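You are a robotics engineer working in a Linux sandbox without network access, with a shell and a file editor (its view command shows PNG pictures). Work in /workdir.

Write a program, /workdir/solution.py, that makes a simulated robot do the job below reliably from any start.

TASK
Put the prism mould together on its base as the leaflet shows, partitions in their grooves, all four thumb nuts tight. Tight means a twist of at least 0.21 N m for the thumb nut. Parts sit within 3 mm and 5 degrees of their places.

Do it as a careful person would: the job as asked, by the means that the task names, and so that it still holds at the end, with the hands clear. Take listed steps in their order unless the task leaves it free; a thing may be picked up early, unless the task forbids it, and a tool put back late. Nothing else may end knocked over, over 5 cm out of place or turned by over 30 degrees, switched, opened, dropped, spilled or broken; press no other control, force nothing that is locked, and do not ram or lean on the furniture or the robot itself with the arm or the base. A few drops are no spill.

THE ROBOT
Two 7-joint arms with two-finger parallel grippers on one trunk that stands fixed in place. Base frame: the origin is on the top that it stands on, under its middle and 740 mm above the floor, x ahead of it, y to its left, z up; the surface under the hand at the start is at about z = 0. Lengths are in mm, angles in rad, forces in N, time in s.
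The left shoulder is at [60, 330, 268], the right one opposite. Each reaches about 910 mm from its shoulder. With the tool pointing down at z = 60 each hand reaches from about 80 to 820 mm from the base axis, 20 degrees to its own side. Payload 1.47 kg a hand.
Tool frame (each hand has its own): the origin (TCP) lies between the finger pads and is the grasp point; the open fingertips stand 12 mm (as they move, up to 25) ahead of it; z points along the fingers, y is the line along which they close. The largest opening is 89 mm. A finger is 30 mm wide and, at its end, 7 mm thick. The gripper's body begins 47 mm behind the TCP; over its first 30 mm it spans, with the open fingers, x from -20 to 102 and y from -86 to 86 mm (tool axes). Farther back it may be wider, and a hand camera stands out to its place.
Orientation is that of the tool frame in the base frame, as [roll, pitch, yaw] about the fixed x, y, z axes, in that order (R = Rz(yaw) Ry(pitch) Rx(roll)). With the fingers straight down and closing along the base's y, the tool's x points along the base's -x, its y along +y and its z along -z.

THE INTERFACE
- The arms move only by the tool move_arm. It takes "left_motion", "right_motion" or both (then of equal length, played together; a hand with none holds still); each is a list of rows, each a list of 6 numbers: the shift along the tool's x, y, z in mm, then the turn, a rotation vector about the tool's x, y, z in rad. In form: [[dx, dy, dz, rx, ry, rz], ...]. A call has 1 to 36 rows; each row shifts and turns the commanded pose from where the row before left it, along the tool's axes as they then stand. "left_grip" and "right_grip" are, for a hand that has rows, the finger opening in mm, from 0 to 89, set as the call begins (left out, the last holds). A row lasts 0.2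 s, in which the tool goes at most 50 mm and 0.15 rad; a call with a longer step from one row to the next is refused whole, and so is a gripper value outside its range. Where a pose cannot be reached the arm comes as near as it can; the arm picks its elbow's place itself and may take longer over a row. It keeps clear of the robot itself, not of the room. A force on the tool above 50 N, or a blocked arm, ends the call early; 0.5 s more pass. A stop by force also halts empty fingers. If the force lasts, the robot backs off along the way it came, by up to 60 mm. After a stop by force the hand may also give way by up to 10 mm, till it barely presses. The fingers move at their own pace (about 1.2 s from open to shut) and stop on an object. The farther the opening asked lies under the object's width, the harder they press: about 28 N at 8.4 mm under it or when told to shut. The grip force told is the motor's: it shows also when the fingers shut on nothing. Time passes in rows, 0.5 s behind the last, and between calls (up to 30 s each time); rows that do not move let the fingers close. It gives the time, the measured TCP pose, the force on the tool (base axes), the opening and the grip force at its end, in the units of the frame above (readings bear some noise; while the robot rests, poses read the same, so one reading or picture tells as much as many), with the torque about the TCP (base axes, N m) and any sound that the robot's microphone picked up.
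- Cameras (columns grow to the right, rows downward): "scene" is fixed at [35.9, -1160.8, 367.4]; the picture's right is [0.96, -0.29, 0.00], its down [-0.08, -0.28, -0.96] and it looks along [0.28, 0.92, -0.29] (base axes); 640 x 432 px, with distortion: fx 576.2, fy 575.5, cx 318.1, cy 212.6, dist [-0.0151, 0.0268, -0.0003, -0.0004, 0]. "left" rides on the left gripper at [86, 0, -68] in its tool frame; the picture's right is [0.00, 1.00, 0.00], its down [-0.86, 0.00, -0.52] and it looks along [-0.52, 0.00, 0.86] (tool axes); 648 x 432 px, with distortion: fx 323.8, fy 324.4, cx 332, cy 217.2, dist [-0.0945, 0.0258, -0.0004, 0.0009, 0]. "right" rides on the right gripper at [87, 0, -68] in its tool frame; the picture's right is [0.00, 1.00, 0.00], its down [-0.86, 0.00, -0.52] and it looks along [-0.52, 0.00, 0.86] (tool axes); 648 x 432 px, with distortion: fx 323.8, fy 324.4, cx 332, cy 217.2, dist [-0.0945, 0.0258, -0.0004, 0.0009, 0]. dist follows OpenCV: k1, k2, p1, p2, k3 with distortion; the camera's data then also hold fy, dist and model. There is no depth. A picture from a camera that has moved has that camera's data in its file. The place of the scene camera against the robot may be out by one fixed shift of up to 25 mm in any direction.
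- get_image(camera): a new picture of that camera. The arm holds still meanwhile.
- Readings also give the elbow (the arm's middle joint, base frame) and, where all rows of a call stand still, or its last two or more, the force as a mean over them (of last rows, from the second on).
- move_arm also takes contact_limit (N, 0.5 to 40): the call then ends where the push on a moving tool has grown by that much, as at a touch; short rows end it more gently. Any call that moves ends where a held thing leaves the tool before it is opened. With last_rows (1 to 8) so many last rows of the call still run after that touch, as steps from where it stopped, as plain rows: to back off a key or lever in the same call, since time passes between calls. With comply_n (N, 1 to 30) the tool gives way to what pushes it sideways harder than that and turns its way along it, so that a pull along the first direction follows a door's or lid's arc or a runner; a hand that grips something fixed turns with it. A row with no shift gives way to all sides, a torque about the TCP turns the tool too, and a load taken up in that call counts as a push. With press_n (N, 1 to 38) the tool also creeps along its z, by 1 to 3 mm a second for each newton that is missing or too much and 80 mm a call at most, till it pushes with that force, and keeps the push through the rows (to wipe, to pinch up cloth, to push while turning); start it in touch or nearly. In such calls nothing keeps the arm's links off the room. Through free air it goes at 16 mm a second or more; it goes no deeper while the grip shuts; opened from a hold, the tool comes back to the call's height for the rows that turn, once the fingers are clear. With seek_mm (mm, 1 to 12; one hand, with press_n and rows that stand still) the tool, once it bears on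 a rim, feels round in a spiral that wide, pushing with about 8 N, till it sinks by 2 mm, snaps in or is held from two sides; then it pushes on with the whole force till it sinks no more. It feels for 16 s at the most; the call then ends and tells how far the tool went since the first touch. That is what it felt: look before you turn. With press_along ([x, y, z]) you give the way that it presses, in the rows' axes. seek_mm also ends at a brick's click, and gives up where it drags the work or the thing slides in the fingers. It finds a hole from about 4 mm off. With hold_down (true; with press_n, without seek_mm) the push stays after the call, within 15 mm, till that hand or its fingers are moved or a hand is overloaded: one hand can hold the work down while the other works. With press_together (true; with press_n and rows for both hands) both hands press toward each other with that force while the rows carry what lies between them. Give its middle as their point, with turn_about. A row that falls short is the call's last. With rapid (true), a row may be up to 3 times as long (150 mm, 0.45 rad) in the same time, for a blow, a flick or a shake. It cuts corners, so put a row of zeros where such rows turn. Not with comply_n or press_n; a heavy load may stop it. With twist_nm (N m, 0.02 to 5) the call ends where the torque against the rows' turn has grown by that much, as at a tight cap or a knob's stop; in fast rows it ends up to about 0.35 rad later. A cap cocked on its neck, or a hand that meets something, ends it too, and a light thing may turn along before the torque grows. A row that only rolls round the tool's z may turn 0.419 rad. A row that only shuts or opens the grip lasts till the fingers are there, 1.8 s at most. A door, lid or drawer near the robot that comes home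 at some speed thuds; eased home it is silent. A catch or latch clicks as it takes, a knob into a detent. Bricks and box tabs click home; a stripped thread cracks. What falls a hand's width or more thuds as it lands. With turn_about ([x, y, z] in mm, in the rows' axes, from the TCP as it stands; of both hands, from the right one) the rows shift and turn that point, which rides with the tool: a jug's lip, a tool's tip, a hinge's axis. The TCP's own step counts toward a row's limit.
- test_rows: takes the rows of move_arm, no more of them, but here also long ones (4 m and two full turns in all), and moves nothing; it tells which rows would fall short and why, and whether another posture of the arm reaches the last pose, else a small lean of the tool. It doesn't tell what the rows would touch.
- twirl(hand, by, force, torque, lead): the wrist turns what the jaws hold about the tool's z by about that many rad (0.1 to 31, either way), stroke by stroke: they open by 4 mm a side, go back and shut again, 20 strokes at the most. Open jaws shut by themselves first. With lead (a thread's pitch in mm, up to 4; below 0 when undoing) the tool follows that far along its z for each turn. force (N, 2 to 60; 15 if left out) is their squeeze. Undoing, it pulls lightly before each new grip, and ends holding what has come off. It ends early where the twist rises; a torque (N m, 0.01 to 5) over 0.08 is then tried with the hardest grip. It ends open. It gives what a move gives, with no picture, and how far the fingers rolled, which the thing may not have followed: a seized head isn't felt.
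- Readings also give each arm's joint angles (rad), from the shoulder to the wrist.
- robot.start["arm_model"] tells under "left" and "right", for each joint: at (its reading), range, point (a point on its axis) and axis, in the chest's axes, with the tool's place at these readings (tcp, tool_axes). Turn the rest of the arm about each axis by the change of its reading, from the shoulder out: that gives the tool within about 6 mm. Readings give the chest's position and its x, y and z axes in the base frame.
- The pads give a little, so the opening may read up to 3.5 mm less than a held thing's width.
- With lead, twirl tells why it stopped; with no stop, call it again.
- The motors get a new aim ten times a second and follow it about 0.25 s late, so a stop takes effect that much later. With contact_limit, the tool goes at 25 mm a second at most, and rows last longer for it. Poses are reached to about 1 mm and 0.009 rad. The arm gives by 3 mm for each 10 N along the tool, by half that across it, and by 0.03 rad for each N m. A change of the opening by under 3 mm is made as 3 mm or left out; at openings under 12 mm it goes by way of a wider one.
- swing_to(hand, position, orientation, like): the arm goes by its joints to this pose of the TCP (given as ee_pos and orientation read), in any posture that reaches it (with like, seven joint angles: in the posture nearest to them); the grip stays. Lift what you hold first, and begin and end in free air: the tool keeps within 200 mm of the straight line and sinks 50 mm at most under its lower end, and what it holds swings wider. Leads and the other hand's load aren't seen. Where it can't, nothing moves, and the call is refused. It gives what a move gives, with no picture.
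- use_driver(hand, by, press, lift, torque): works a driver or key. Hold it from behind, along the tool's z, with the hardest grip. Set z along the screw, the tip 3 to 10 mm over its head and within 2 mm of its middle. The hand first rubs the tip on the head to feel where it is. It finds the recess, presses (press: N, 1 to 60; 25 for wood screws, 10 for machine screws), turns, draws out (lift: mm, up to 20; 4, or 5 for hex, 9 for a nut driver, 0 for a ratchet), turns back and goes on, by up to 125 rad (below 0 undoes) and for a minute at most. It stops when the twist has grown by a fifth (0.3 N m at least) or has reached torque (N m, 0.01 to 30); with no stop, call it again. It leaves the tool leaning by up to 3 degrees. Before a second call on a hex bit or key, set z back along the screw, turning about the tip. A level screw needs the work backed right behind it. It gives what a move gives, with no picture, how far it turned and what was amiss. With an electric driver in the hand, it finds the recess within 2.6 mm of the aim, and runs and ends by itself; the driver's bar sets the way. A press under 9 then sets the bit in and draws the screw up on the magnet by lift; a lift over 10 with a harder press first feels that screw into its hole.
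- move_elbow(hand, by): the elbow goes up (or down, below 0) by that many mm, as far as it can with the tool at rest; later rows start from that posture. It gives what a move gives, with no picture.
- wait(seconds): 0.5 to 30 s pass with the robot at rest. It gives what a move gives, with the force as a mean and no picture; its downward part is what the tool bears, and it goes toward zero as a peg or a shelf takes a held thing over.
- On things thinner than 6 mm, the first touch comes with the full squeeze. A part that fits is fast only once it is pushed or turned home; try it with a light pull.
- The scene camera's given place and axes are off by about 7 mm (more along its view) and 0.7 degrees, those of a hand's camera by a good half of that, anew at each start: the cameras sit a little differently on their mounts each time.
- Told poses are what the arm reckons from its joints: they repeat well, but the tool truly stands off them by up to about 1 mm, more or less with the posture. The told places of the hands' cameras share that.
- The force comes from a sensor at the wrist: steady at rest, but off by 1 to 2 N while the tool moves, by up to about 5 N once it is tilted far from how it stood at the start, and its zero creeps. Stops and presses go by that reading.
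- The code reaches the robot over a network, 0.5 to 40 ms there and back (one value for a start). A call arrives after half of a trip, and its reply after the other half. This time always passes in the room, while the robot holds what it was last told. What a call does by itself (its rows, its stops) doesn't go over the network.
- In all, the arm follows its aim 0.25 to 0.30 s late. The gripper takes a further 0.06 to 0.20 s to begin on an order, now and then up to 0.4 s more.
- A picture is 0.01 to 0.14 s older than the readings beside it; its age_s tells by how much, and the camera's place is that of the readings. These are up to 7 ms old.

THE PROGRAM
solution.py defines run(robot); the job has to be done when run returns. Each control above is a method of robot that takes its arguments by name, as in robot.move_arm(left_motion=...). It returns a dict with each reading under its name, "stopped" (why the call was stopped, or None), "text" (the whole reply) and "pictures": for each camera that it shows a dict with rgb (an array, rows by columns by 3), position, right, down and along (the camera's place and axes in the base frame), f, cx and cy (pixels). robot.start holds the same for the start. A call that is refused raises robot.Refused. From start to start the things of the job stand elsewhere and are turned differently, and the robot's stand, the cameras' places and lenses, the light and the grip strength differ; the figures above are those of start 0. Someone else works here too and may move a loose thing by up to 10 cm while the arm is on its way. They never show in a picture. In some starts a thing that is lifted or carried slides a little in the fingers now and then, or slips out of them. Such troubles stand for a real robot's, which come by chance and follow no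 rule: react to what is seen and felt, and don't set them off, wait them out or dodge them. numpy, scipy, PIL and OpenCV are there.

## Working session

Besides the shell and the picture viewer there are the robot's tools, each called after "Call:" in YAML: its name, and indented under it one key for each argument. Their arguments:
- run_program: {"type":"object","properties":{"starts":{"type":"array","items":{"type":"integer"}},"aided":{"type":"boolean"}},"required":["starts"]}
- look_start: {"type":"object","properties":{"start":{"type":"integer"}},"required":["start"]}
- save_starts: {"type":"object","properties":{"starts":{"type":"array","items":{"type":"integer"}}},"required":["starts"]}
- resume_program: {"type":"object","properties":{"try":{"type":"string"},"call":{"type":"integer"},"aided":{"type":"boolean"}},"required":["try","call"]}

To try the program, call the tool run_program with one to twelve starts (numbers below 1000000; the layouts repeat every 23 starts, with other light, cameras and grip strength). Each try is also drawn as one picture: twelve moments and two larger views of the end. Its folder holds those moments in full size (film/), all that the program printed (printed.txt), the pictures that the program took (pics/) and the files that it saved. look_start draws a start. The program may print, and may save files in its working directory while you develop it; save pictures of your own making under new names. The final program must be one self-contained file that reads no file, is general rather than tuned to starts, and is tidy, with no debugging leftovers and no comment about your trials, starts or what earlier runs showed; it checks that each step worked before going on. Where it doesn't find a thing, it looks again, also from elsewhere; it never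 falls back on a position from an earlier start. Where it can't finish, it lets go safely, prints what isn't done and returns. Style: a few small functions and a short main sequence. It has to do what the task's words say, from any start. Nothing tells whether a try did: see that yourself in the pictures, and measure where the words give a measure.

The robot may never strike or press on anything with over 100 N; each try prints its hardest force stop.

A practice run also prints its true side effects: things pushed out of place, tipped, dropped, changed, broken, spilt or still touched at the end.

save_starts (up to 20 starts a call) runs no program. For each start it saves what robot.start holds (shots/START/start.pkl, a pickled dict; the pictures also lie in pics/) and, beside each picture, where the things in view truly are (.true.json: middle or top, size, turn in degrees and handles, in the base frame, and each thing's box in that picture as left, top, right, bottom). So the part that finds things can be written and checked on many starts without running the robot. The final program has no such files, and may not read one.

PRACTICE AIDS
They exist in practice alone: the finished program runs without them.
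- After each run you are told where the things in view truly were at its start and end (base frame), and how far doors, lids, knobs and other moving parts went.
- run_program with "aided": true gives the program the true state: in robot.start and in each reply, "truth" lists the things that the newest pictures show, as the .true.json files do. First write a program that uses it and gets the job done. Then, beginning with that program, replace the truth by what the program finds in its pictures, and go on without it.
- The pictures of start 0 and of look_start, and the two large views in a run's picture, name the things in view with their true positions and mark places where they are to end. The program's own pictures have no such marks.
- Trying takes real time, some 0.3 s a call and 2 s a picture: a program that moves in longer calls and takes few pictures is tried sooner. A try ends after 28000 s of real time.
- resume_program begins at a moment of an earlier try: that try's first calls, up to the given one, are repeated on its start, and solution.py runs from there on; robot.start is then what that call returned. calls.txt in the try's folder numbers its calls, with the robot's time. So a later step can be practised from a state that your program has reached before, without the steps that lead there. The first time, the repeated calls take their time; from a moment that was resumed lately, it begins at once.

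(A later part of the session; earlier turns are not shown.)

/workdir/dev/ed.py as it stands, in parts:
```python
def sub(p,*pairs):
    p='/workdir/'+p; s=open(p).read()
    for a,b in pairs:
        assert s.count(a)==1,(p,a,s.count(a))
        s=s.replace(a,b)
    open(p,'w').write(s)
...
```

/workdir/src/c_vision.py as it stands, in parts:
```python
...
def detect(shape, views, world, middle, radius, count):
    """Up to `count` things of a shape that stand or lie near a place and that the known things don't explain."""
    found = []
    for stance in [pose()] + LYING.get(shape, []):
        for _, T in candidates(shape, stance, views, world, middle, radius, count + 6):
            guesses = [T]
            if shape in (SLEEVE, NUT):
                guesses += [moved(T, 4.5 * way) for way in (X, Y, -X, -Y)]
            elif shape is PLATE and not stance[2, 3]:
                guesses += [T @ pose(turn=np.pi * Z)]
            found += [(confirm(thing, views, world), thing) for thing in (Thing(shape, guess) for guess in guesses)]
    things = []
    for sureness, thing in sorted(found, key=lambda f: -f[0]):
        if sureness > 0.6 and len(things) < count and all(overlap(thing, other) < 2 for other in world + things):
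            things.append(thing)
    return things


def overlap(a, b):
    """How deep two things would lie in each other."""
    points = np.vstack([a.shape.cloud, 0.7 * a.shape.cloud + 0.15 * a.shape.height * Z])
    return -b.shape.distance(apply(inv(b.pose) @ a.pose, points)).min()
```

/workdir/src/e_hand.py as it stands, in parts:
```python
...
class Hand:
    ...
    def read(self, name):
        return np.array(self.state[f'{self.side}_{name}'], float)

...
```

```bash
cd /workdir && cat src/f_job.py | head -400
```

```text
# ---------------------------------------------------------------- grasps and trips

ALL_ROUND = np.arange(0, 6.2, np.pi / 6)
PITCH, TWIST, THREAD = 1.25, 0.33, 7
CARRY_HEIGHT = STUD_TOP + 14

# For each part: its width between the pads, how deep the fingertips go, and the tool's headings and leans.
GRASPS = {PLATE: (12, 24, (0, np.pi), (0.25, 0.4)),
          PARTITION: (10, 24, [0], (0.3, 0.45)),
          HOPPER: (56, 19, [np.pi / 2], (0.15, 0.35, -0.1)),
          SLEEVE: (18, 13, [0], (0, 0.25, -0.25, -0.45, 0.5)),
          NUT: (28, 12, [0], (0, 0.2, -0.2, 0.4, -0.4, 0.6))}
TURNS = {PLATE: [0], PARTITION: [0, np.pi], HOPPER: [0, np.pi], SLEEVE: ALL_ROUND, NUT: ALL_ROUND}
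SEATS = ([(PLATE, pose((0, 86 * s, FLOOR), (s > 0) * np.pi * Z)) for s in (1, -1)]
         + [(PARTITION, pose((x, 0, FLOOR), np.pi / 2 * Z)) for x in GROOVES]
         + [(HOPPER, pose(55 * Z))]
         + [(shape, pose((x, y, z))) for shape, z in ((SLEEVE, 61), (NUT, 87 + THREAD)) for x, y in STUDS])

Grasp = collections.namedtuple('Grasp', 'width pose')
Trip = collections.namedtuple('Trip', 'thing start grasp end route')


def grasp_at(width, fingertips):
    return Grasp(width, back(fingertips, fingertip(width)))


def top_grasps(shape, aside=0):
    """Ways to hold a part from above, the best first."""
    width, depth, headings, leans = GRASPS[shape]
    return [grasp_at(width, downward(heading, lean, (aside, 0, shape.height - depth + 11 * abs(lean) * (shape is NUT))))
            for lean in leans for heading in headings]


def fallen_grasps(shape):
    """Ways to hold a lying part: a round one at a slant, a flat one by its edges, beside its middle."""
    if shape in (SLEEVE, NUT):
        return [grasp_at(GRASPS[shape][0], downward(0, lean, (8.9 - shape.bounds.hi[0], 0, 15.5))) for lean in (1.07, 1.22)]
    return [grasp_at(shape.height, pose(20 * Z, roll * X) @ downward(heading) @ pose((20, 0, GRASPS[shape][0] / 2 - 1.5)))
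            for roll in (np.pi / 2, -np.pi / 2) for heading in (0, np.pi)]


def alike(shape, T, flips=(0,)):
    """The poses that a part can't be told from."""
    flipped = [T @ pose(shape.height * Z, np.pi * Y) if flip else T for flip in flips]
    return [P @ pose(turn=turn * Z) for P in flipped for turn in TURNS[shape]]


def stations(hand, places, grasp, margin):
    """Of the places (thing, pose of a part), those where the hand can hold it so: (price, thing, pose)."""
    roomy = []
    for thing, P in places:
        T = P @ grasp.pose
        if T[2, 2] < -0.3:
            room = hand.room([T, back(T, 30), moved(T, 50 * Z)], grasp.width + margin, without=thing)
            roomy += [(12 / room, thing, P)] if room > 1.5 else []
    costs = {k: cost for cost, k, _ in hand.plan([[P @ grasp.pose] for *_, P in roomy], grasp.width, seeds=24)[::-1]}
    return [(price + costs[k] / 2, thing, P) for k, (price, thing, P) in enumerate(roomy) if k in costs]


def route_for(hand, start, grasp, end, roll, lag):
    """The tool's way down to a part, then with it up, over the studs and down to its new pose."""
    A, B = start @ grasp.pose, end @ grasp.pose
    lifted, over = moved(A, 60 * Z), moved(B, max(14, CARRY_HEIGHT - end[2, 3]) * Z)
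    arc = hand.arc(hand.above(lifted, A[2, 3] + CARRY_HEIGHT - start[2, 3]), hand.above(over, 0), roll, lag)
    return [hand.above(moved(back(A, 65), 20 * Z)), back(A, 65), A, lifted, *arc, over, B]


def trips(hand, things, grasp, ends):
    """Ways to take one of the things to one of the poses with a grasp, the handiest first: (price, trip)."""
    shape, found = things[0].shape, []
    starts = stations(hand, [(t, P) for t in things for P in alike(shape, t.pose, (0, 1))], grasp, 14)
    ends = stations(hand, [(things[0], P) for T in ends for P in alike(shape, T)], grasp, 8) if starts else []
    for (price, thing, start), (more, _, end) in itertools.product(starts, ends):
        swing, _, turn = hand.bearing(end @ grasp.pose) - hand.bearing(start @ grasp.pose)
        for roll in wrapped(turn - swing) + np.array([0, -2 * np.pi, 2 * np.pi]):
            if abs(roll) < 4.5:
                found.append((price + more + abs(roll) + norm((end - start)[:3, 3]) / 40, thing, start, end, roll))
    for price, thing, start, end, roll in cheapest(found)[:200]:
        for lag in (0, 2):
            route = route_for(hand, start, grasp, end, roll, lag)
            carry = [T for a, b in zip(route[3:-2], route[4:-1]) for T in between(a, b, 2)]
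            room = min(hand.room(route[:2], grasp.width + 14, without=thing),
                       hand.room(route[3:4] + carry, grasp.width, (shape, inv(grasp.pose)), without=thing))
            if room > 6:
                yield price + lag + 20 / room, Trip(thing, start, grasp, end, route)
                break


def set_out(hand, things, grasps, ends):
    """Chooses a trip that the arm can make in one posture, and brings the open hand over its thing."""
    best = []
    for rank, grasp in enumerate(grasps):
        queue = trips(hand, things, grasp, ends)
        while batch := list(itertools.islice(queue, 16)):
            options = hand.plan([t.route for _, t in batch], grasp.width + 14, (things[0].shape, inv(grasp.pose)))
            best += [(cost + batch[k][0] + rank, batch[k][1], q) for cost, k, q in options]
            if options:
                break
        if len({id(trip.grasp) for _, trip, _ in best}) > 2:
            break
    if not best:
        raise Trouble(f'no {things[0].shape.name} can be reached')
    hand.grip(grasps[0].width + 14)
    best = cheapest(best)
    trip = best[hand.enter([t.route for _, t, _ in best], [(c, k, q) for k, (c, _, q) in enumerate(best)])][1]
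    note('trip', trip.thing.shape.name, trip.start[:3, 3].round(), trip.end[:3, 3].round(), 'lean', -trip.grasp.pose[2, 0], 'cost', best[0][0])
    trip.thing.pose = trip.start
    hand.move(trip.route[1])
    return trip


def see_held(hand, view):
    """Finds how the part sits in the fingers; gives the share of its edges that agree."""
    share = fit([hand.held], [view], [hand.held], (1, 0.2, 0.3, 3e-4, 0.002, 0.001), hand.tool, reach=6)
    note('held', share, hand.tool, hand.held.pose @ inv(hand.hold), (inv(hand.tool) @ hand.held.pose)[1, 3], hand.opening)
    hand.hold = inv(hand.tool) @ hand.held.pose
    return share


def pick(hand, things, grasps, ends):
    """Picks up one of the things and carries it to just over one of the poses."""
    trip = set_out(hand, things, grasps, ends)
    thing = trip.thing
    share = fit([thing], [hand.look()], hand.world, reach=8)
    note('hover', share, trip.start, thing.pose)
    if share < 0.55:
        raise Trouble(f'the {thing.shape.name} is not where it was')
    if thing.shape in (SLEEVE, NUT) and thing.upright:
        thing.pose = moved(trip.start, thing.place - trip.start[:3, 3])
    hand.clasp(thing, trip.grasp)
    hand.way_to_rest = trip.route[:1:-1]
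    if see_held(hand, hand.look()) < 0.3:
        hand.let_go(14)
        raise Trouble(f'the {thing.shape.name} sits badly in the fingers')
    hand.move(*trip.route[3:-1])
    return trip


def hand_over(giver, taker, thing, spots):
    """Stands a flat part up: one hand holds it up at a slant, the other takes it by its faces and sets it down."""
    toward, shape = np.sign(taker.arm.foot[1]), thing.shape
    meetings = [pose((x, y, 150), -toward * np.pi / 4 * X) @ pose(turn=yaw * Z)
                for x in (300, 380) for y in (-60, 0, 60) for yaw in (0, np.pi)]
    giver.move(pick(giver, [thing], fallen_grasps(shape), meetings).route[-1])
    giver.world.append(Thing(gripper(shape.height), giver.tool))
    try:
        aside = 22 * -np.sign(inv(giver.hold)[0, 3])
        trip = set_out(taker, [thing], top_grasps(shape, aside), spots)
    finally:
        giver.world.pop()
    taker.clasp(thing, trip.grasp)
    taker.way_to_rest = trip.route[3:]
    giver.let_go(14)
    giver.move(back(giver.tool, 70))
    giver.park()
    taker.set_down()
    taker.park()


# ---------------------------------------------------------------- the job

class Job:
    def __init__(self, robot):
        state, self.world = dict(robot.start), []
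        self.hands = [Hand(robot, side, state, self.world) for side in ('left', 'right')]
        self.world += [Thing(COLUMN, pose(hand.arm.foot)) for hand in self.hands] + [Thing(COLUMN, pose())]
        self.hand, self.base, self.mould, self.homes = None, None, [], []

    @property
    def helper(self):
        return next(hand for hand in self.hands if hand is not self.hand)

    def loose(self, shape):
        return [thing for thing in self.world if thing.shape is shape and thing not in self.mould]

    def missing(self, shape):
        return sum(s is shape for s, _ in SEATS) - sum(thing.shape is shape for thing in self.world)

    def use(self, hand):
        """Makes this hand the working one, with the other out of its way."""
        if hand is not self.hand:
            self.hand = hand
            self.helper.park()
            hand.move(hand.above(hand.tool, 340), grip=89)
        return hand

    def find_base(self):
        """Looks over the table from high up, first between the hands, until the base is seen."""
        first = sum(hand.tool[:3, 3] for hand in self.hands) / 2 * (1, 1, 0)
        spots = [np.array([x, y, 0.0]) for x in (300, 600) for y in (-600, -300, 0, 300, 600)]
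        for spot in [first] + sorted(spots, key=lambda s: norm(s - first)):
            hand = self.use(min(self.hands, key=lambda h: norm(h.arm.foot - spot)))
            view = hand.look_at(spot, 470, floor=300)
            if view is None:
                continue
            hand.lens.learn_table([view])
            for score, T in candidates(BASE, pose(), [view], self.world, spot, 400, 2):
                base = Thing(BASE, T)
                if score > 0.5 and fit([base], [view], self.world, (8, 8, 4, 3e-4, 3e-4, 0.05), reach=8) > 0.5:
                    self.base, base.pose = base, pose(base.place * (1, 1, 0), turn_of(base.pose) * Z)
                    self.world.append(base), self.mould.append(base)
                    return
        raise Trouble('the base was not found')

    def survey(self, spots=((0, 90), (0, -90), (-280, -110), (-280, 110), (280, 110), (280, -110)), distance=440):
        """Pictures of the table around the base."""
        views = [self.hand.look_at(apply(self.base.pose, np.array([x, y, 0])), distance,
                                   floor=300 * (self.hand.tool[2, 3] > 310)) for x, y in spots]
        return [view for view in views if view]

    def calibrate(self, views, height_spread):
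        self.hand.lens.learn_table(views)
        for reach in (10, 4):
            fit([self.base], views, self.world, (8, 8, height_spread, 3e-4, 3e-4, 0.05), reach=reach, lens=self.hand.lens)

    def find_leaflet(self, views):
        if not self.loose(LEAFLET):
            self.world += detect(LEAFLET, views, self.world, self.base.place, 450, 1)

    def take_stock(self, views):
        """Checks the loose parts against the pictures and looks for the missing ones, if need be from elsewhere."""
        for thing in [t for shape in GRASPS for t in self.loose(shape)]:
            if confirm(thing, views, self.world) < 0.6:
                self.world.remove(thing)
        for spots in ((), ((-430, -170), (-430, 0), (-430, 200), (-130, 230), (130, 230), (430, 200), (430, 0), (430, -170))):
            if any(self.missing(shape) for shape in GRASPS):
                views = views + self.survey(spots, 480)
            for shape in (HOPPER, PLATE, PARTITION, SLEEVE, NUT):
                if self.missing(shape):
                    self.world += detect(shape, views, self.world, self.base.place, 660, self.missing(shape))
            note('stock', [(t.shape.name[:3] + '_' * (not t.upright), *t.place[:2].round().astype(int).tolist()) for t in self.world[4:] if t not in self.mould])

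    def get_bearings(self):
        self.find_base()
        hand = self.use(min(self.hands, key=lambda h: norm(h.arm.foot - self.base.place)))
        views = self.survey()
        self.calibrate(views, 0.01)
        self.find_leaflet(views)
        first = np.arctan2(hand.tool[1, 0], hand.tool[0, 0]) + np.pi
        close = [hand.look_at(self.base.place, 330, first + turn + np.array([0, -0.3, 0.3]), leans)
                 for turn, leans in ((0, (0.6, 0.3)), (1.57, (0.1, 0.4)), (3.14, (0.5, 0.2)), (4.71, (0.1, 0.4)))]
        self.calibrate(views + [view for view in close if view], 2)
        self.world[:] = [thing for thing in self.world if thing.shape is not LEAFLET]
        self.find_leaflet(views)
        self.take_stock(views)
        self.homes = [thing.pose for shape in GRASPS for thing in self.loose(shape) if thing.upright]

    def see_mould(self, view):
        before = self.base.pose  # dev
        share = fit(self.mould, [view], self.world, (1.5, 1.5, 0.5, 3e-4, 3e-4, 0.004), reach=4)
        note('mould', share, before, self.base.pose)
        for plate in self.mould[1:3] if len(self.mould) < 7 else []:
            fit([plate], [view], self.world, (0.4, 0.2, 0.1, 1e-4, 1e-4, 0.002), reach=2.5)

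    def target(self, shape, seat):
        """Where a part has to go: by the base, or for a partition by the grooves as they stand."""
        T = self.base.pose @ seat
        if shape is PARTITION:
            ends = [min((apply(inv(T) @ plate.pose, np.array([x, 3, 0])) for x in GROOVES), key=lambda p: abs(p[1]))
                    for plate in self.mould[1:3]]
            T = T @ pose((ends[0] + ends[1]) / 2 * (1, 1, 0), (ends[0] - ends[1])[1] / (ends[0] - ends[1])[0] * Z)
        return T

    def insert(self, T, depth):
        """Lowers the held part by a depth to the tool's pose T, and eases it in where it catches."""
        hand = self.hand
        hand.settle(moved(T, (depth + 3) * Z))
        note('aimed', hand.tool, moved(T, (depth + 3) * Z), hand.read('wrist_force'), hand.read('moment'))
        weight = hand.bears()
        for level in (2.5, 5.5):
            for radius in (1.5, 2.2, 3, 0):
                touched = hand.lower(T[2, 3] + depth - level, 10)
                note('level', level, touched, hand.tool, moved(T, (depth - level) * Z), weight - hand.bears(), hand.read('wrist_force'), hand.read('moment'))
                if weight - hand.bears() < 1.2 and not touched or not radius:
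                    break
                hand.wiggle(radius)
        for _ in range(3):
            hand.lower(T[2, 3] - 3, 8)
            note('felt', (hand.tool - T)[:3, 3], hand.read('wrist_force'), hand.read('moment'))
            if (hand.tool - T)[2, 3] < 2.5:
                return
            hand.wiggle(1)
        raise Trouble(f"the {hand.held.shape.name} doesn't go into its place")

    def put(self, trip, seat):
        """Puts the part that is carried over its seat into it."""
        hand, thing = self.hand, trip.thing
        turn = pose(turn=turn_of(inv(self.base.pose @ seat) @ trip.end)[2] * Z)
        depth = (FLOOR + PLATE.height if thing.shape is PARTITION else STUD_TOP) - seat[2, 3]
        hand.move(moved(trip.route[-1], (depth + 14) * Z))
        view = hand.look()
        see_held(hand, view), self.see_mould(view)
        self.insert(self.target(thing.shape, seat) @ turn @ inv(hand.hold), depth)
        hand.let_go(8)
        thing.pose = self.target(thing.shape, seat) @ turn
        hand.move(moved(hand.tool, 35 * Z))
        hand.move(moved(hand.tool, 35 * Z), grip=89)
        view = hand.look()
        self.see_mould(view)
        before = thing.pose  # dev
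        share = fit([thing], [view], self.world, (1, 1, 0.3, 0.002, 0.002, 0.005), reach=4)
        note('placed', share, before, thing.pose)
        self.mould.append(thing)
        hand.move(hand.above(hand.tool))

    def stand_up(self, thing):
        """Stands a fallen part on a spot of the table where some part stood at first."""
        spots = [T for T in self.homes
                 if all(overlap(Thing(thing.shape, T), other) < -18 for other in self.world if other is not thing)]
        if thing.shape in (SLEEVE, NUT):
            self.hand.way_to_rest = pick(self.hand, [thing], fallen_grasps(thing.shape), spots).route[-2:]
            self.hand.set_down()
        else:
            hand_over(self.hand, self.helper, thing, spots)

    def clear_hands(self):
        """Sets down what the hands hold, and draws them back."""
        for hand in sorted(self.hands, key=lambda h: h.held is not None):
            if hand.held:
                hand.move(moved(hand.tool, max(2, CARRY_HEIGHT - hand.held.place[2]) * Z))
                hand.set_down()
            elif hand.tool[2, 3] < TRAVEL_HEIGHT:
                hand.let_go(10)
                hand.move(back(hand.tool, 45), moved(back(hand.tool, 45), 20 * Z))
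            hand.move(hand.above(hand.tool), grip=89)
            if hand is not self.hand:
                hand.park()

    def mount(self, shape, seat):
        for _ in range(6):
            try:
                fallen = [thing for thing in self.loose(shape) if not thing.upright]
                if fallen:
                    self.stand_up(fallen[0])
                elif self.loose(shape):
                    trip = pick(self.hand, self.loose(shape), top_grasps(shape), [self.base.pose @ seat])
                    return self.put(trip, seat)
                else:
                    raise Trouble(f'no {shape.name} is seen')
            except Trouble as trouble:
                note('TROUBLE', trouble, self.hand.tool[:3, 3].round(), self.hand.state['clock'], self.hand.look() and '')
                print(trouble)
            self.clear_hands()
            self.take_stock(self.survey())
        raise Trouble(f'the {shape.name} could not be put in its place')

    def tighten(self, nut):
        hand, (width, depth, *_) = self.hand, GRASPS[NUT]
        grips = [grasp_at(width, downward(heading, 0, nut.place + (NUT.height - depth) * Z)).pose for heading in ALL_ROUND]
        routes = [[hand.above(back(T, 80)), back(T, 60), T] + [T @ pose(turn=a * Z) for a in (0.9, 1.8, 2.6)] for T in grips]
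        hand.grip(width + 14)
        route = routes[hand.enter(routes, hand.plan(routes, width + 14))]
        hand.move(route[1])
        before = nut.pose
        view = hand.look()
        self.see_mould(view)
        share = fit([nut], [view], self.world, (1, 1, 0.3, 0.002, 0.002, 0.005), reach=4)
        note('nut', share, before, nut.pose, hand.read('joint angles'))
        T = moved(route[2], nut.place - before[:3, 3])
        hand.reach_round(nut, T)
        for _ in range(6):
            reply = hand.call('twirl', hand=hand.side, by=25, force=15, torque=TWIST, lead=PITCH)
            note('twirl', reply['stopped'], reply['fingers rolled'], reply['strokes'], (hand.tool - T)[:3, 3], hand.read('joint angles'), hand.read('wrist_force'), _tm.time() % 1000)
            if reply['stopped']:
                break
            hand.move(moved(hand.tool, (T - hand.tool)[:3, 3] * (1, 1, 0)))
        hand.move(moved(hand.tool, 60 * Z))
        nut.pose = moved(nut.pose, -THREAD * Z)
        before = nut.pose
        share = fit([nut], [hand.look()], self.world, (0.4, 0.4, 2, 0.002, 0.002, 0.005), reach=4)
        note('tight', share, before, nut.pose)
        hand.move(hand.above(hand.tool))
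```

```bash
cd /workdir && cat src/f_job.py | tail -n +401; cat dev/hooks.py dev/run_a.py dev/notight.py build.py
```

```text
import pickle as _pk, time as _tm, zlib as _zl
np.set_printoptions(suppress=True, linewidth=200, precision=2)
VIEWS=[]
def log(*a):
    with open('log.txt','a') as f: print(*a,file=f)
_look=Hand.look
def look2(self):
    v=_look(self); v.no=len(VIEWS)
    VIEWS.append(dict(pic=v.data,side=self.side,tool=self.tool,opening=self.opening,error=self.lens.error.copy(),table=self.lens.table,clock=self.state['clock'],
        world=[(t.shape.name,t.pose.copy()) for t in self.world if t.shape.name!='gripper'],held=self.held and self.world.index(self.held)))
    return v
Hand.look=look2
_sd=Hand.swing_directly
def sd2(self,q,*a):
    c=self.state['clock']; q0=self.read('joint angles'); ok=_sd(self,q,*a)
    log('   swing',self.side,'ok' if ok else 'REFUSED',q,self.tool[:3,3].round(),'dev %.2f'%np.abs(self.read('joint angles')-q).max(),'dq %.2f t %.1f'%(np.abs(q-q0).max(),self.state['clock']-c)); return ok
Hand.swing_directly=sd2
def dump(**extra):
    _pk.dump(dict(views=VIEWS,**extra),open('views.pkl','wb'))
def note(*a):
    out=[]; a=list(a)
    while a:
        x=a.pop(0)
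        if getattr(x,'shape',None)==(4,4) and a and getattr(a[0],'shape',None)==(4,4):
            y=a.pop(0); d=inv(x)@y; out.append('D%s r%s'%(np.round(d[:3,3],2),np.round(turn_of(d)*1000,1)))
        elif isinstance(x,(float,np.floating)): out.append('%.2f'%x)
        else: out.append(str(x))
    log('[v%d c%d]'%(len(VIEWS)-1,CALLS[0]),*out)
CALLS=[0]
def counted(robot):
    class R:
        def __getattr__(s,n):
            f=getattr(robot,n)
            if n in ('start','Refused'): return f
            def g(*a,**k):
                r=f(*a,**k); CALLS[0]+=1; return r
            return g
    return R()
def snapshot(job,name):
    _pk.dump(dict(call=CALLS[0],world=[(t.shape.name,t.pose) for t in job.world],mould=[job.world.index(t) for t in job.mould],
       homes=job.homes,side=job.hand.side,lens=[(h.lens.error,h.lens.table) for h in job.hands],held=job.hand.held and job.world.index(job.hand.held),hold=job.hand.hold,
       start={k:v for k,v in job.hand.robot.start.items() if k!='pictures'}),open('snap_%s.pkl'%name,'wb'))
    log('#### snapshot',name,'call',CALLS[0],'clock',job.hand.state['clock'])
def restore(robot,path):
    S=_pk.load(open(path,'rb')); SH={s.name:s for s in globals().values() if isinstance(s,Shape)}
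    for k,v in S['start'].items(): robot.start.setdefault(k,v)
    now=dict(robot.start); 
    for k in ('arm_model','chest axes','chest position'): robot.start[k]=S['start'][k]
    job=Job(robot); job.world[:]=[Thing(SH[n],T) for n,T in S['world']]; job.mould=[job.world[k] for k in S['mould']]; job.base=job.mould[0]
    for h,(e,t) in zip(job.hands,S['lens']): h.lens.error,h.lens.table=e,t
    job.homes=S['homes']; job.hand=[h for h in job.hands if h.side==S['side']][0]
    if S['held']: job.hand.held,job.hand.hold=job.world[S['held']],S['hold']
    CALLS[0]=S['call']; job.hand.play([STILL])
    return job
TIGHTEN=True
def go(job,first):
    t=_tm.time()
    try:
        if first is None: job.get_bearings()
        for k,(shape,seat) in list(enumerate(SEATS))[first or 0:]:
            snapshot(job,str(k))
            job.mount(shape,seat)
            if shape is NUT and TIGHTEN: job.tighten(job.mould[-1])
        print('DONE')
    except Trouble as e: print('GAVE UP',e)
    finally: dump(); print('real %.0f s'%(_tm.time()-t))
def run(robot): go(Job(counted(robot)),None)
TIGHTEN=False
import sys,glob
src=''.join(open(f).read() for f in sorted(glob.glob('/workdir/src/*.py')))
for extra in sys.argv[1:]: src+='\n\n'+open(extra).read()
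open('/workdir/solution.py','w').write(src)
```

```bash
cd /workdir && cat dev/ed.py dev/res.sh t6.py t3.py dev/fake.py dev/off.py show.py
```

```text
def sub(p,*pairs):
    p='/workdir/'+p; s=open(p).read()
    for a,b in pairs:
        assert s.count(a)==1,(p,a,s.count(a))
        s=s.replace(a,b)
    open(p,'w').write(s)
def cut(p,a,b,new):
    p='/workdir/'+p; s=open(p).read(); i=s.index(a); j=s.index(b,i) if b else len(s)
    open(p,'w').write(s[:i]+new+s[j:])
#!/bin/bash
# res.sh run snapshot first  -> builds a resuming solution and prints the call number
cd /workdir
echo "def run(robot): go(restore(counted(robot),'/workdir/runs/$1/snap_$2.pkl'),${3:-$2})" > dev/run_r.py
python3 build.py dev/hooks.py dev/run_a.py dev/run_r.py && python3 -c "import solution" && grep "snapshot $2 " runs/$1/log.txt
exec(open('dev/off.py').read())
import sys
for s in sys.argv[1:]:
    D,V=load(f'023_start{s}'); W0,_=scene(V[11]); views=V[1:7]; W=W0[:4]; t0=time.time()
    W+=detect(LEAFLET,views,W,W[3].place,450,1)
    for shape,n in ((HOPPER,1),(PLATE,2),(PARTITION,4),(SLEEVE,4),(NUT,4)): W+=detect(shape,views,W,W[3].place,660,n+1)
    print(s,len(W)-5,[t.shape.name for t in W if not t.upright],'%.0f'%(time.time()-t0),flush=True)
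    S=pickle.load(open(f'runs/023_start{s}/snap_0.pkl','rb')); S['world']=[(t.shape.name,t.pose) for t in W]; pickle.dump(S,open(f'runs/023_start{s}/snap_0.pkl','wb'))
exec(open('dev/fake.py').read())
import sys
def fit(*a,**k): return 1.0
Hand.look=lambda s:None
def note(*a):
    if a[0] in('TROUBLE',): print('   ',*[('%.2f'%x if isinstance(x,float) else x) for x in a],flush=True)
for s in sys.argv[1:]:
    job,robot=fake(f'023_start{s}','0'); h=job.hand
    if not job.loose(LEAFLET): job.world.append(Thing(LEAFLET,pose((482,-349,0),-np.pi/2*Z)))
    job.helper.park(); h.move(h.above(h.tool,340)); t0=time.time(); out=[]
    try:
      for shape,seat in SEATS:
        robot.width=lambda side:GRASPS[shape][0]; t=time.time()
        trip=pick(h,job.loose(shape),top_grasps(shape),[job.base.pose@seat]); q=h.read('joint angles'); job.put(trip,seat)
        out.append('%s%.2f%s/%.0fs'%(shape.name[0],-trip.grasp.pose[2,0],'F' if q[5]<0 else '',time.time()-t))
    except Trouble as e: print('FAIL',shape.name,e)
    print(s,' '.join(out),'%.0f'%(time.time()-t0),flush=True)
"""kinematic stand-in for the robot, for testing the planning offline"""
exec(open('/workdir/dev/off.py').read())
class _tm: time=staticmethod(time.time)
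def note(*a): pass
class Refused(Exception): pass
class Fake:
    Refused=Refused
    def __init__(s,start):
        s.start=start; s.arm={k:Arm(start,k) for k in ('left','right')}
        s.q={k:np.array(start[k+'_joint angles'],float) for k in s.arm}; s.w={k:89. for k in s.arm}; s.clock=0; s.width=lambda side:0; s.path=[]
    def T(s,k): return s.arm[k].forward(s.q[k][None])[0][0]
    def reply(s,stopped=None):
        r=dict(stopped=stopped,text='',clock=s.clock)
        for k in s.arm:
            T=s.T(k); r.update({k+'_ee_pos':T[:3,3],k+'_orientation':Rotation.from_matrix(T[:3,:3]).as_euler('xyz'),k+'_joint angles':s.q[k],k+'_gripper_width':s.w[k],k+'_wrist_force':np.zeros(3),k+'_moment':np.zeros(3),k+'_grip_force':0})
        return r
    def follow(s,k,rows):
        T,q,a=s.T(k),s.q[k][None],s.arm[k]; ok=True
        for r in rows:
            T=T@pose(r[:3],r[3:]); q,good=a.solve(q,T[None],5); ok&=bool(good[0]) and a.slack(q)[0]>0
        return q[0],ok
    def move_arm(s,**kw):
        for k in s.arm:
            if k+'_motion' in kw:
                assert len(kw[k+'_motion'])<=36
                s.q[k],ok=s.follow(k,kw[k+'_motion']); s.clock+=0.2*len(kw[k+'_motion'])+.5
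                if k+'_grip' in kw: s.w[k]=max(kw[k+'_grip'],s.width(k) if kw[k+'_grip']==0 else 0)
                if not ok: return s.reply('blocked')
        return s.reply()
    def test_rows(s,**kw):
        k=next(iter(kw))[:-7]; return dict(text='ok' if s.follow(k,kw[k+'_motion'])[1] else 'fall short')
    def swing_to(s,hand,like,**kw):
        s.clock+=1+np.abs(s.q[hand]-like).max(); s.q[hand]=np.array(like); s.path.append(s.T(hand)[:3,3].round()); return s.reply()
def fake(run,name):
    S=pickle.load(open(f'/workdir/runs/{run}/snap_{name}.pkl','rb')); robot=Fake(S['start']); job=Job(robot)
    job.world[:]=[Thing(SH[n],T) for n,T in S['world']]; job.mould=[job.world[k] for k in S['mould']]; job.base=job.mould[0]
    job.hand=[h for h in job.hands if h.side==S['side']][0]
    return job,robot
"""offline helpers: exec the src files and rebuild views"""
import glob,pickle,json,sys,time
exec(''.join(open(f).read() for f in sorted(glob.glob('/workdir/src/*.py'))))
np.set_printoptions(suppress=True, linewidth=200, precision=2)
SH={s.name:s for s in globals().values() if isinstance(s,Shape)}
def load(d):
    D=pickle.load(open(f'/workdir/runs/{d}/views.pkl','rb')); lens={'left':Lens(),'right':Lens()}; V=[]
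    for r in D['views']:
        v=View(r['pic'],lens[r['side']],Thing(fingers(r['opening']),r['tool'])); v.rec=r; v.side=r['side']; V.append(v)
    return D,V
def draw(view,things,world=None,scale=1,box=None,col=(255,0,0)):
    im=view.data['rgb'].copy()
    x0,y0=(0,0) if box is None else box[:2]
    if box is not None: im=im[box[1]:box[3],box[0]:box[2]]
    im=cv2.resize(im,None,fx=scale,fy=scale,interpolation=cv2.INTER_CUBIC)
    for t in things:
        e=view.edges(t,things if world is None else world)
        if len(e)==0: continue
        uv=(view.project(apply(t.pose,e[:,:3]))-(x0,y0)+0.5)*scale-0.5
        for p in uv: cv2.circle(im,tuple(np.round(p*16).astype(int)),10,col,-1,cv2.LINE_AA,4)
    return im
def save(name,ims,cols=2):
    if not isinstance(ims,list): ims=[ims]
    ims=[np.dstack([(i*255).clip(0,255)]*3).astype(np.uint8) if i.ndim==2 else i for i in ims]
    h=max(i.shape[0] for i in ims); w=max(i.shape[1] for i in ims); cols=min(cols,len(ims)); rows=-(-len(ims)//cols)
    M=np.zeros((h*rows,w*cols,3),np.uint8)
    for k,i in enumerate(ims): M[k//cols*h:k//cols*h+i.shape[0],k%cols*w:k%cols*w+i.shape[1]]=i
    cv2.imwrite('/workdir/v/'+name+'.png',M[...,::-1])
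def truth(start):
    out={}
    for f in glob.glob(f'/workdir/shots/{start%23}/pics/*.true.json'):
        for t in json.load(open(f))['things']: out[(t['name'],tuple(t['centre']))]=t
    return list(out.values())
def calibrated(d):
    D,V=load(d); lens=V[-1].lens; base=Thing(BASE,D['base']); lens.learn_table(V)
    base.pose=pose(base.place*(1,1,0),turn_of(base.pose)*Z)
    for reach in (10,4): fit([base],V,[base],(8,8,1,.0003,.0003,.05),reach=reach,lens=lens)
    world=[Thing(COLUMN,pose((60,y,0))) for y in (330,-330)]+[Thing(COLUMN,pose()),base]
    return D,V,base,world
def scene(v):
    """things as known when view v was taken"""
    v.lens.error=v.rec['error']; v.lens.table=v.rec['table']
    W=[Thing(SH[n],T.copy()) for n,T in v.rec['world']]
    return W, (W[v.rec['held']] if v.rec['held'] else None)
exec(open('dev/off.py').read())
# show.py run views(comma) [scale] [box] [raw]
D,V=load(sys.argv[1]); sc=float(sys.argv[3]) if len(sys.argv)>3 else 1
box=eval(sys.argv[4]) if len(sys.argv)>4 else None; raw=len(sys.argv)>5
ims=[]
for k in eval('['+sys.argv[2]+']'):
    W,h=scene(V[k]); im=draw(V[k],[] if raw else [t for t in W if t.shape is not COLUMN],W,sc,box)
    cv2.putText(im,str(k),(5,20),0,.7,(0,255,0),2); ims.append(im)
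save('a',ims,max(1,1400//ims[0].shape[1]))
```

```bash
cd /workdir && python3 - <<'E'
exec(open('dev/ed.py').read())
sub('src/c_vision.py',("0.7 * a.shape.cloud + 0.15 * a.shape.height * Z","0.75 * a.shape.cloud + 0.125 * a.shape.height * Z"),("all(overlap(thing, other) < 2 for","all(overlap(thing, other) < 1.5 for"))
sub('t6.py',("660,n+1)","660,n)"))
E
(python3 t6.py 2 4 6 > o1.txt 2>&1 &) ; python3 t6.py 7 9 14 17 > o2.txt 2>&1; sleep 5; cat o1.txt o2.txt
```

```text
2 15 [] 26
4 15 [] 26
6 15 [] 27
7 15 [] 26
9 15 [] 27
14 15 [] 26
17 15 [] 26
```

```bash
cd /workdir && (timeout 550 python3 t3.py 2 4 6 > o1.txt 2>&1 &) ; timeout 550 python3 t3.py 7 9 14 17 > o2.txt 2>&1; sleep 5; cat o1.txt o2.txt
```

```text
2 e-0.25F/1s e-0.25F/0s p-0.30F/1s p-0.30F/1s p-0.30F/1s p-0.30F/0s h-0.15F/1s s0.25F/2s s-0.25F/2s s0.25F/2s s0.00/3s t0.00F/2s t0.00F/2s t0.00F/2s t0.00F/2s 22
4 e-0.25F/1s e-0.25F/0s p-0.30F/1s p-0.30F/1s p-0.30/1s p-0.30/0s h-0.15/1s s0.00F/2s s-0.25F/2s s0.25/2s s0.00/3s t0.20/2s t0.00/2s t0.00/2s t0.00F/2s 22
6 e-0.25F/1s e-0.25/1s p-0.30/1s p-0.30/1s p-0.30/1s p-0.30/0s h0.10/1s s0.00F/3s s0.25F/2s s0.00/2s s0.25/2s t0.00F/2s t0.00F/2s t0.00F/2s t0.00F/2s 24
7 e-0.39/1s e-0.25F/1s p-0.30F/1s p-0.30F/1s p-0.30F/1s p-0.30F/0s h-0.15F/1s s0.00F/2s s0.25F/2s s0.00/2s s0.00/2s t-0.20/2s t-0.20/2s t0.00F/2s t0.00F/2s 21
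9 e-0.25F/1s e-0.25/1s p-0.30F/1s p-0.30F/1s p-0.30F/1s p-0.30F/0s h-0.15F/1s s0.00F/2s s0.00F/2s s0.00F/3s s0.25/3s t-0.20/3s t-0.20/2s t0.00/3s t0.00/2s 25
14 e-0.25F/1s e-0.25/0s p-0.30/1s p-0.30/1s p-0.30/1s p-0.30/0s h-0.15/1s s0.00/2s s0.00F/2s s0.00/2s s0.25/2s t0.00F/2s t0.00F/2s t0.00F/2s t0.39F/2s 21
17 e-0.25F/1s e-0.25/1s p-0.30F/1s p-0.30F/1s p-0.30F/1s p-0.30/0s h-0.15/1s s0.00F/3s s0.25F/2s s0.00/2s s0.25/1s t0.20/2s t-0.20/2s t0.00/3s t0.39F/1s 22
```

```bash
cd /workdir && python3 build.py dev/hooks.py dev/run_a.py && python3 -c "import solution"
```

```text
(no output)
```

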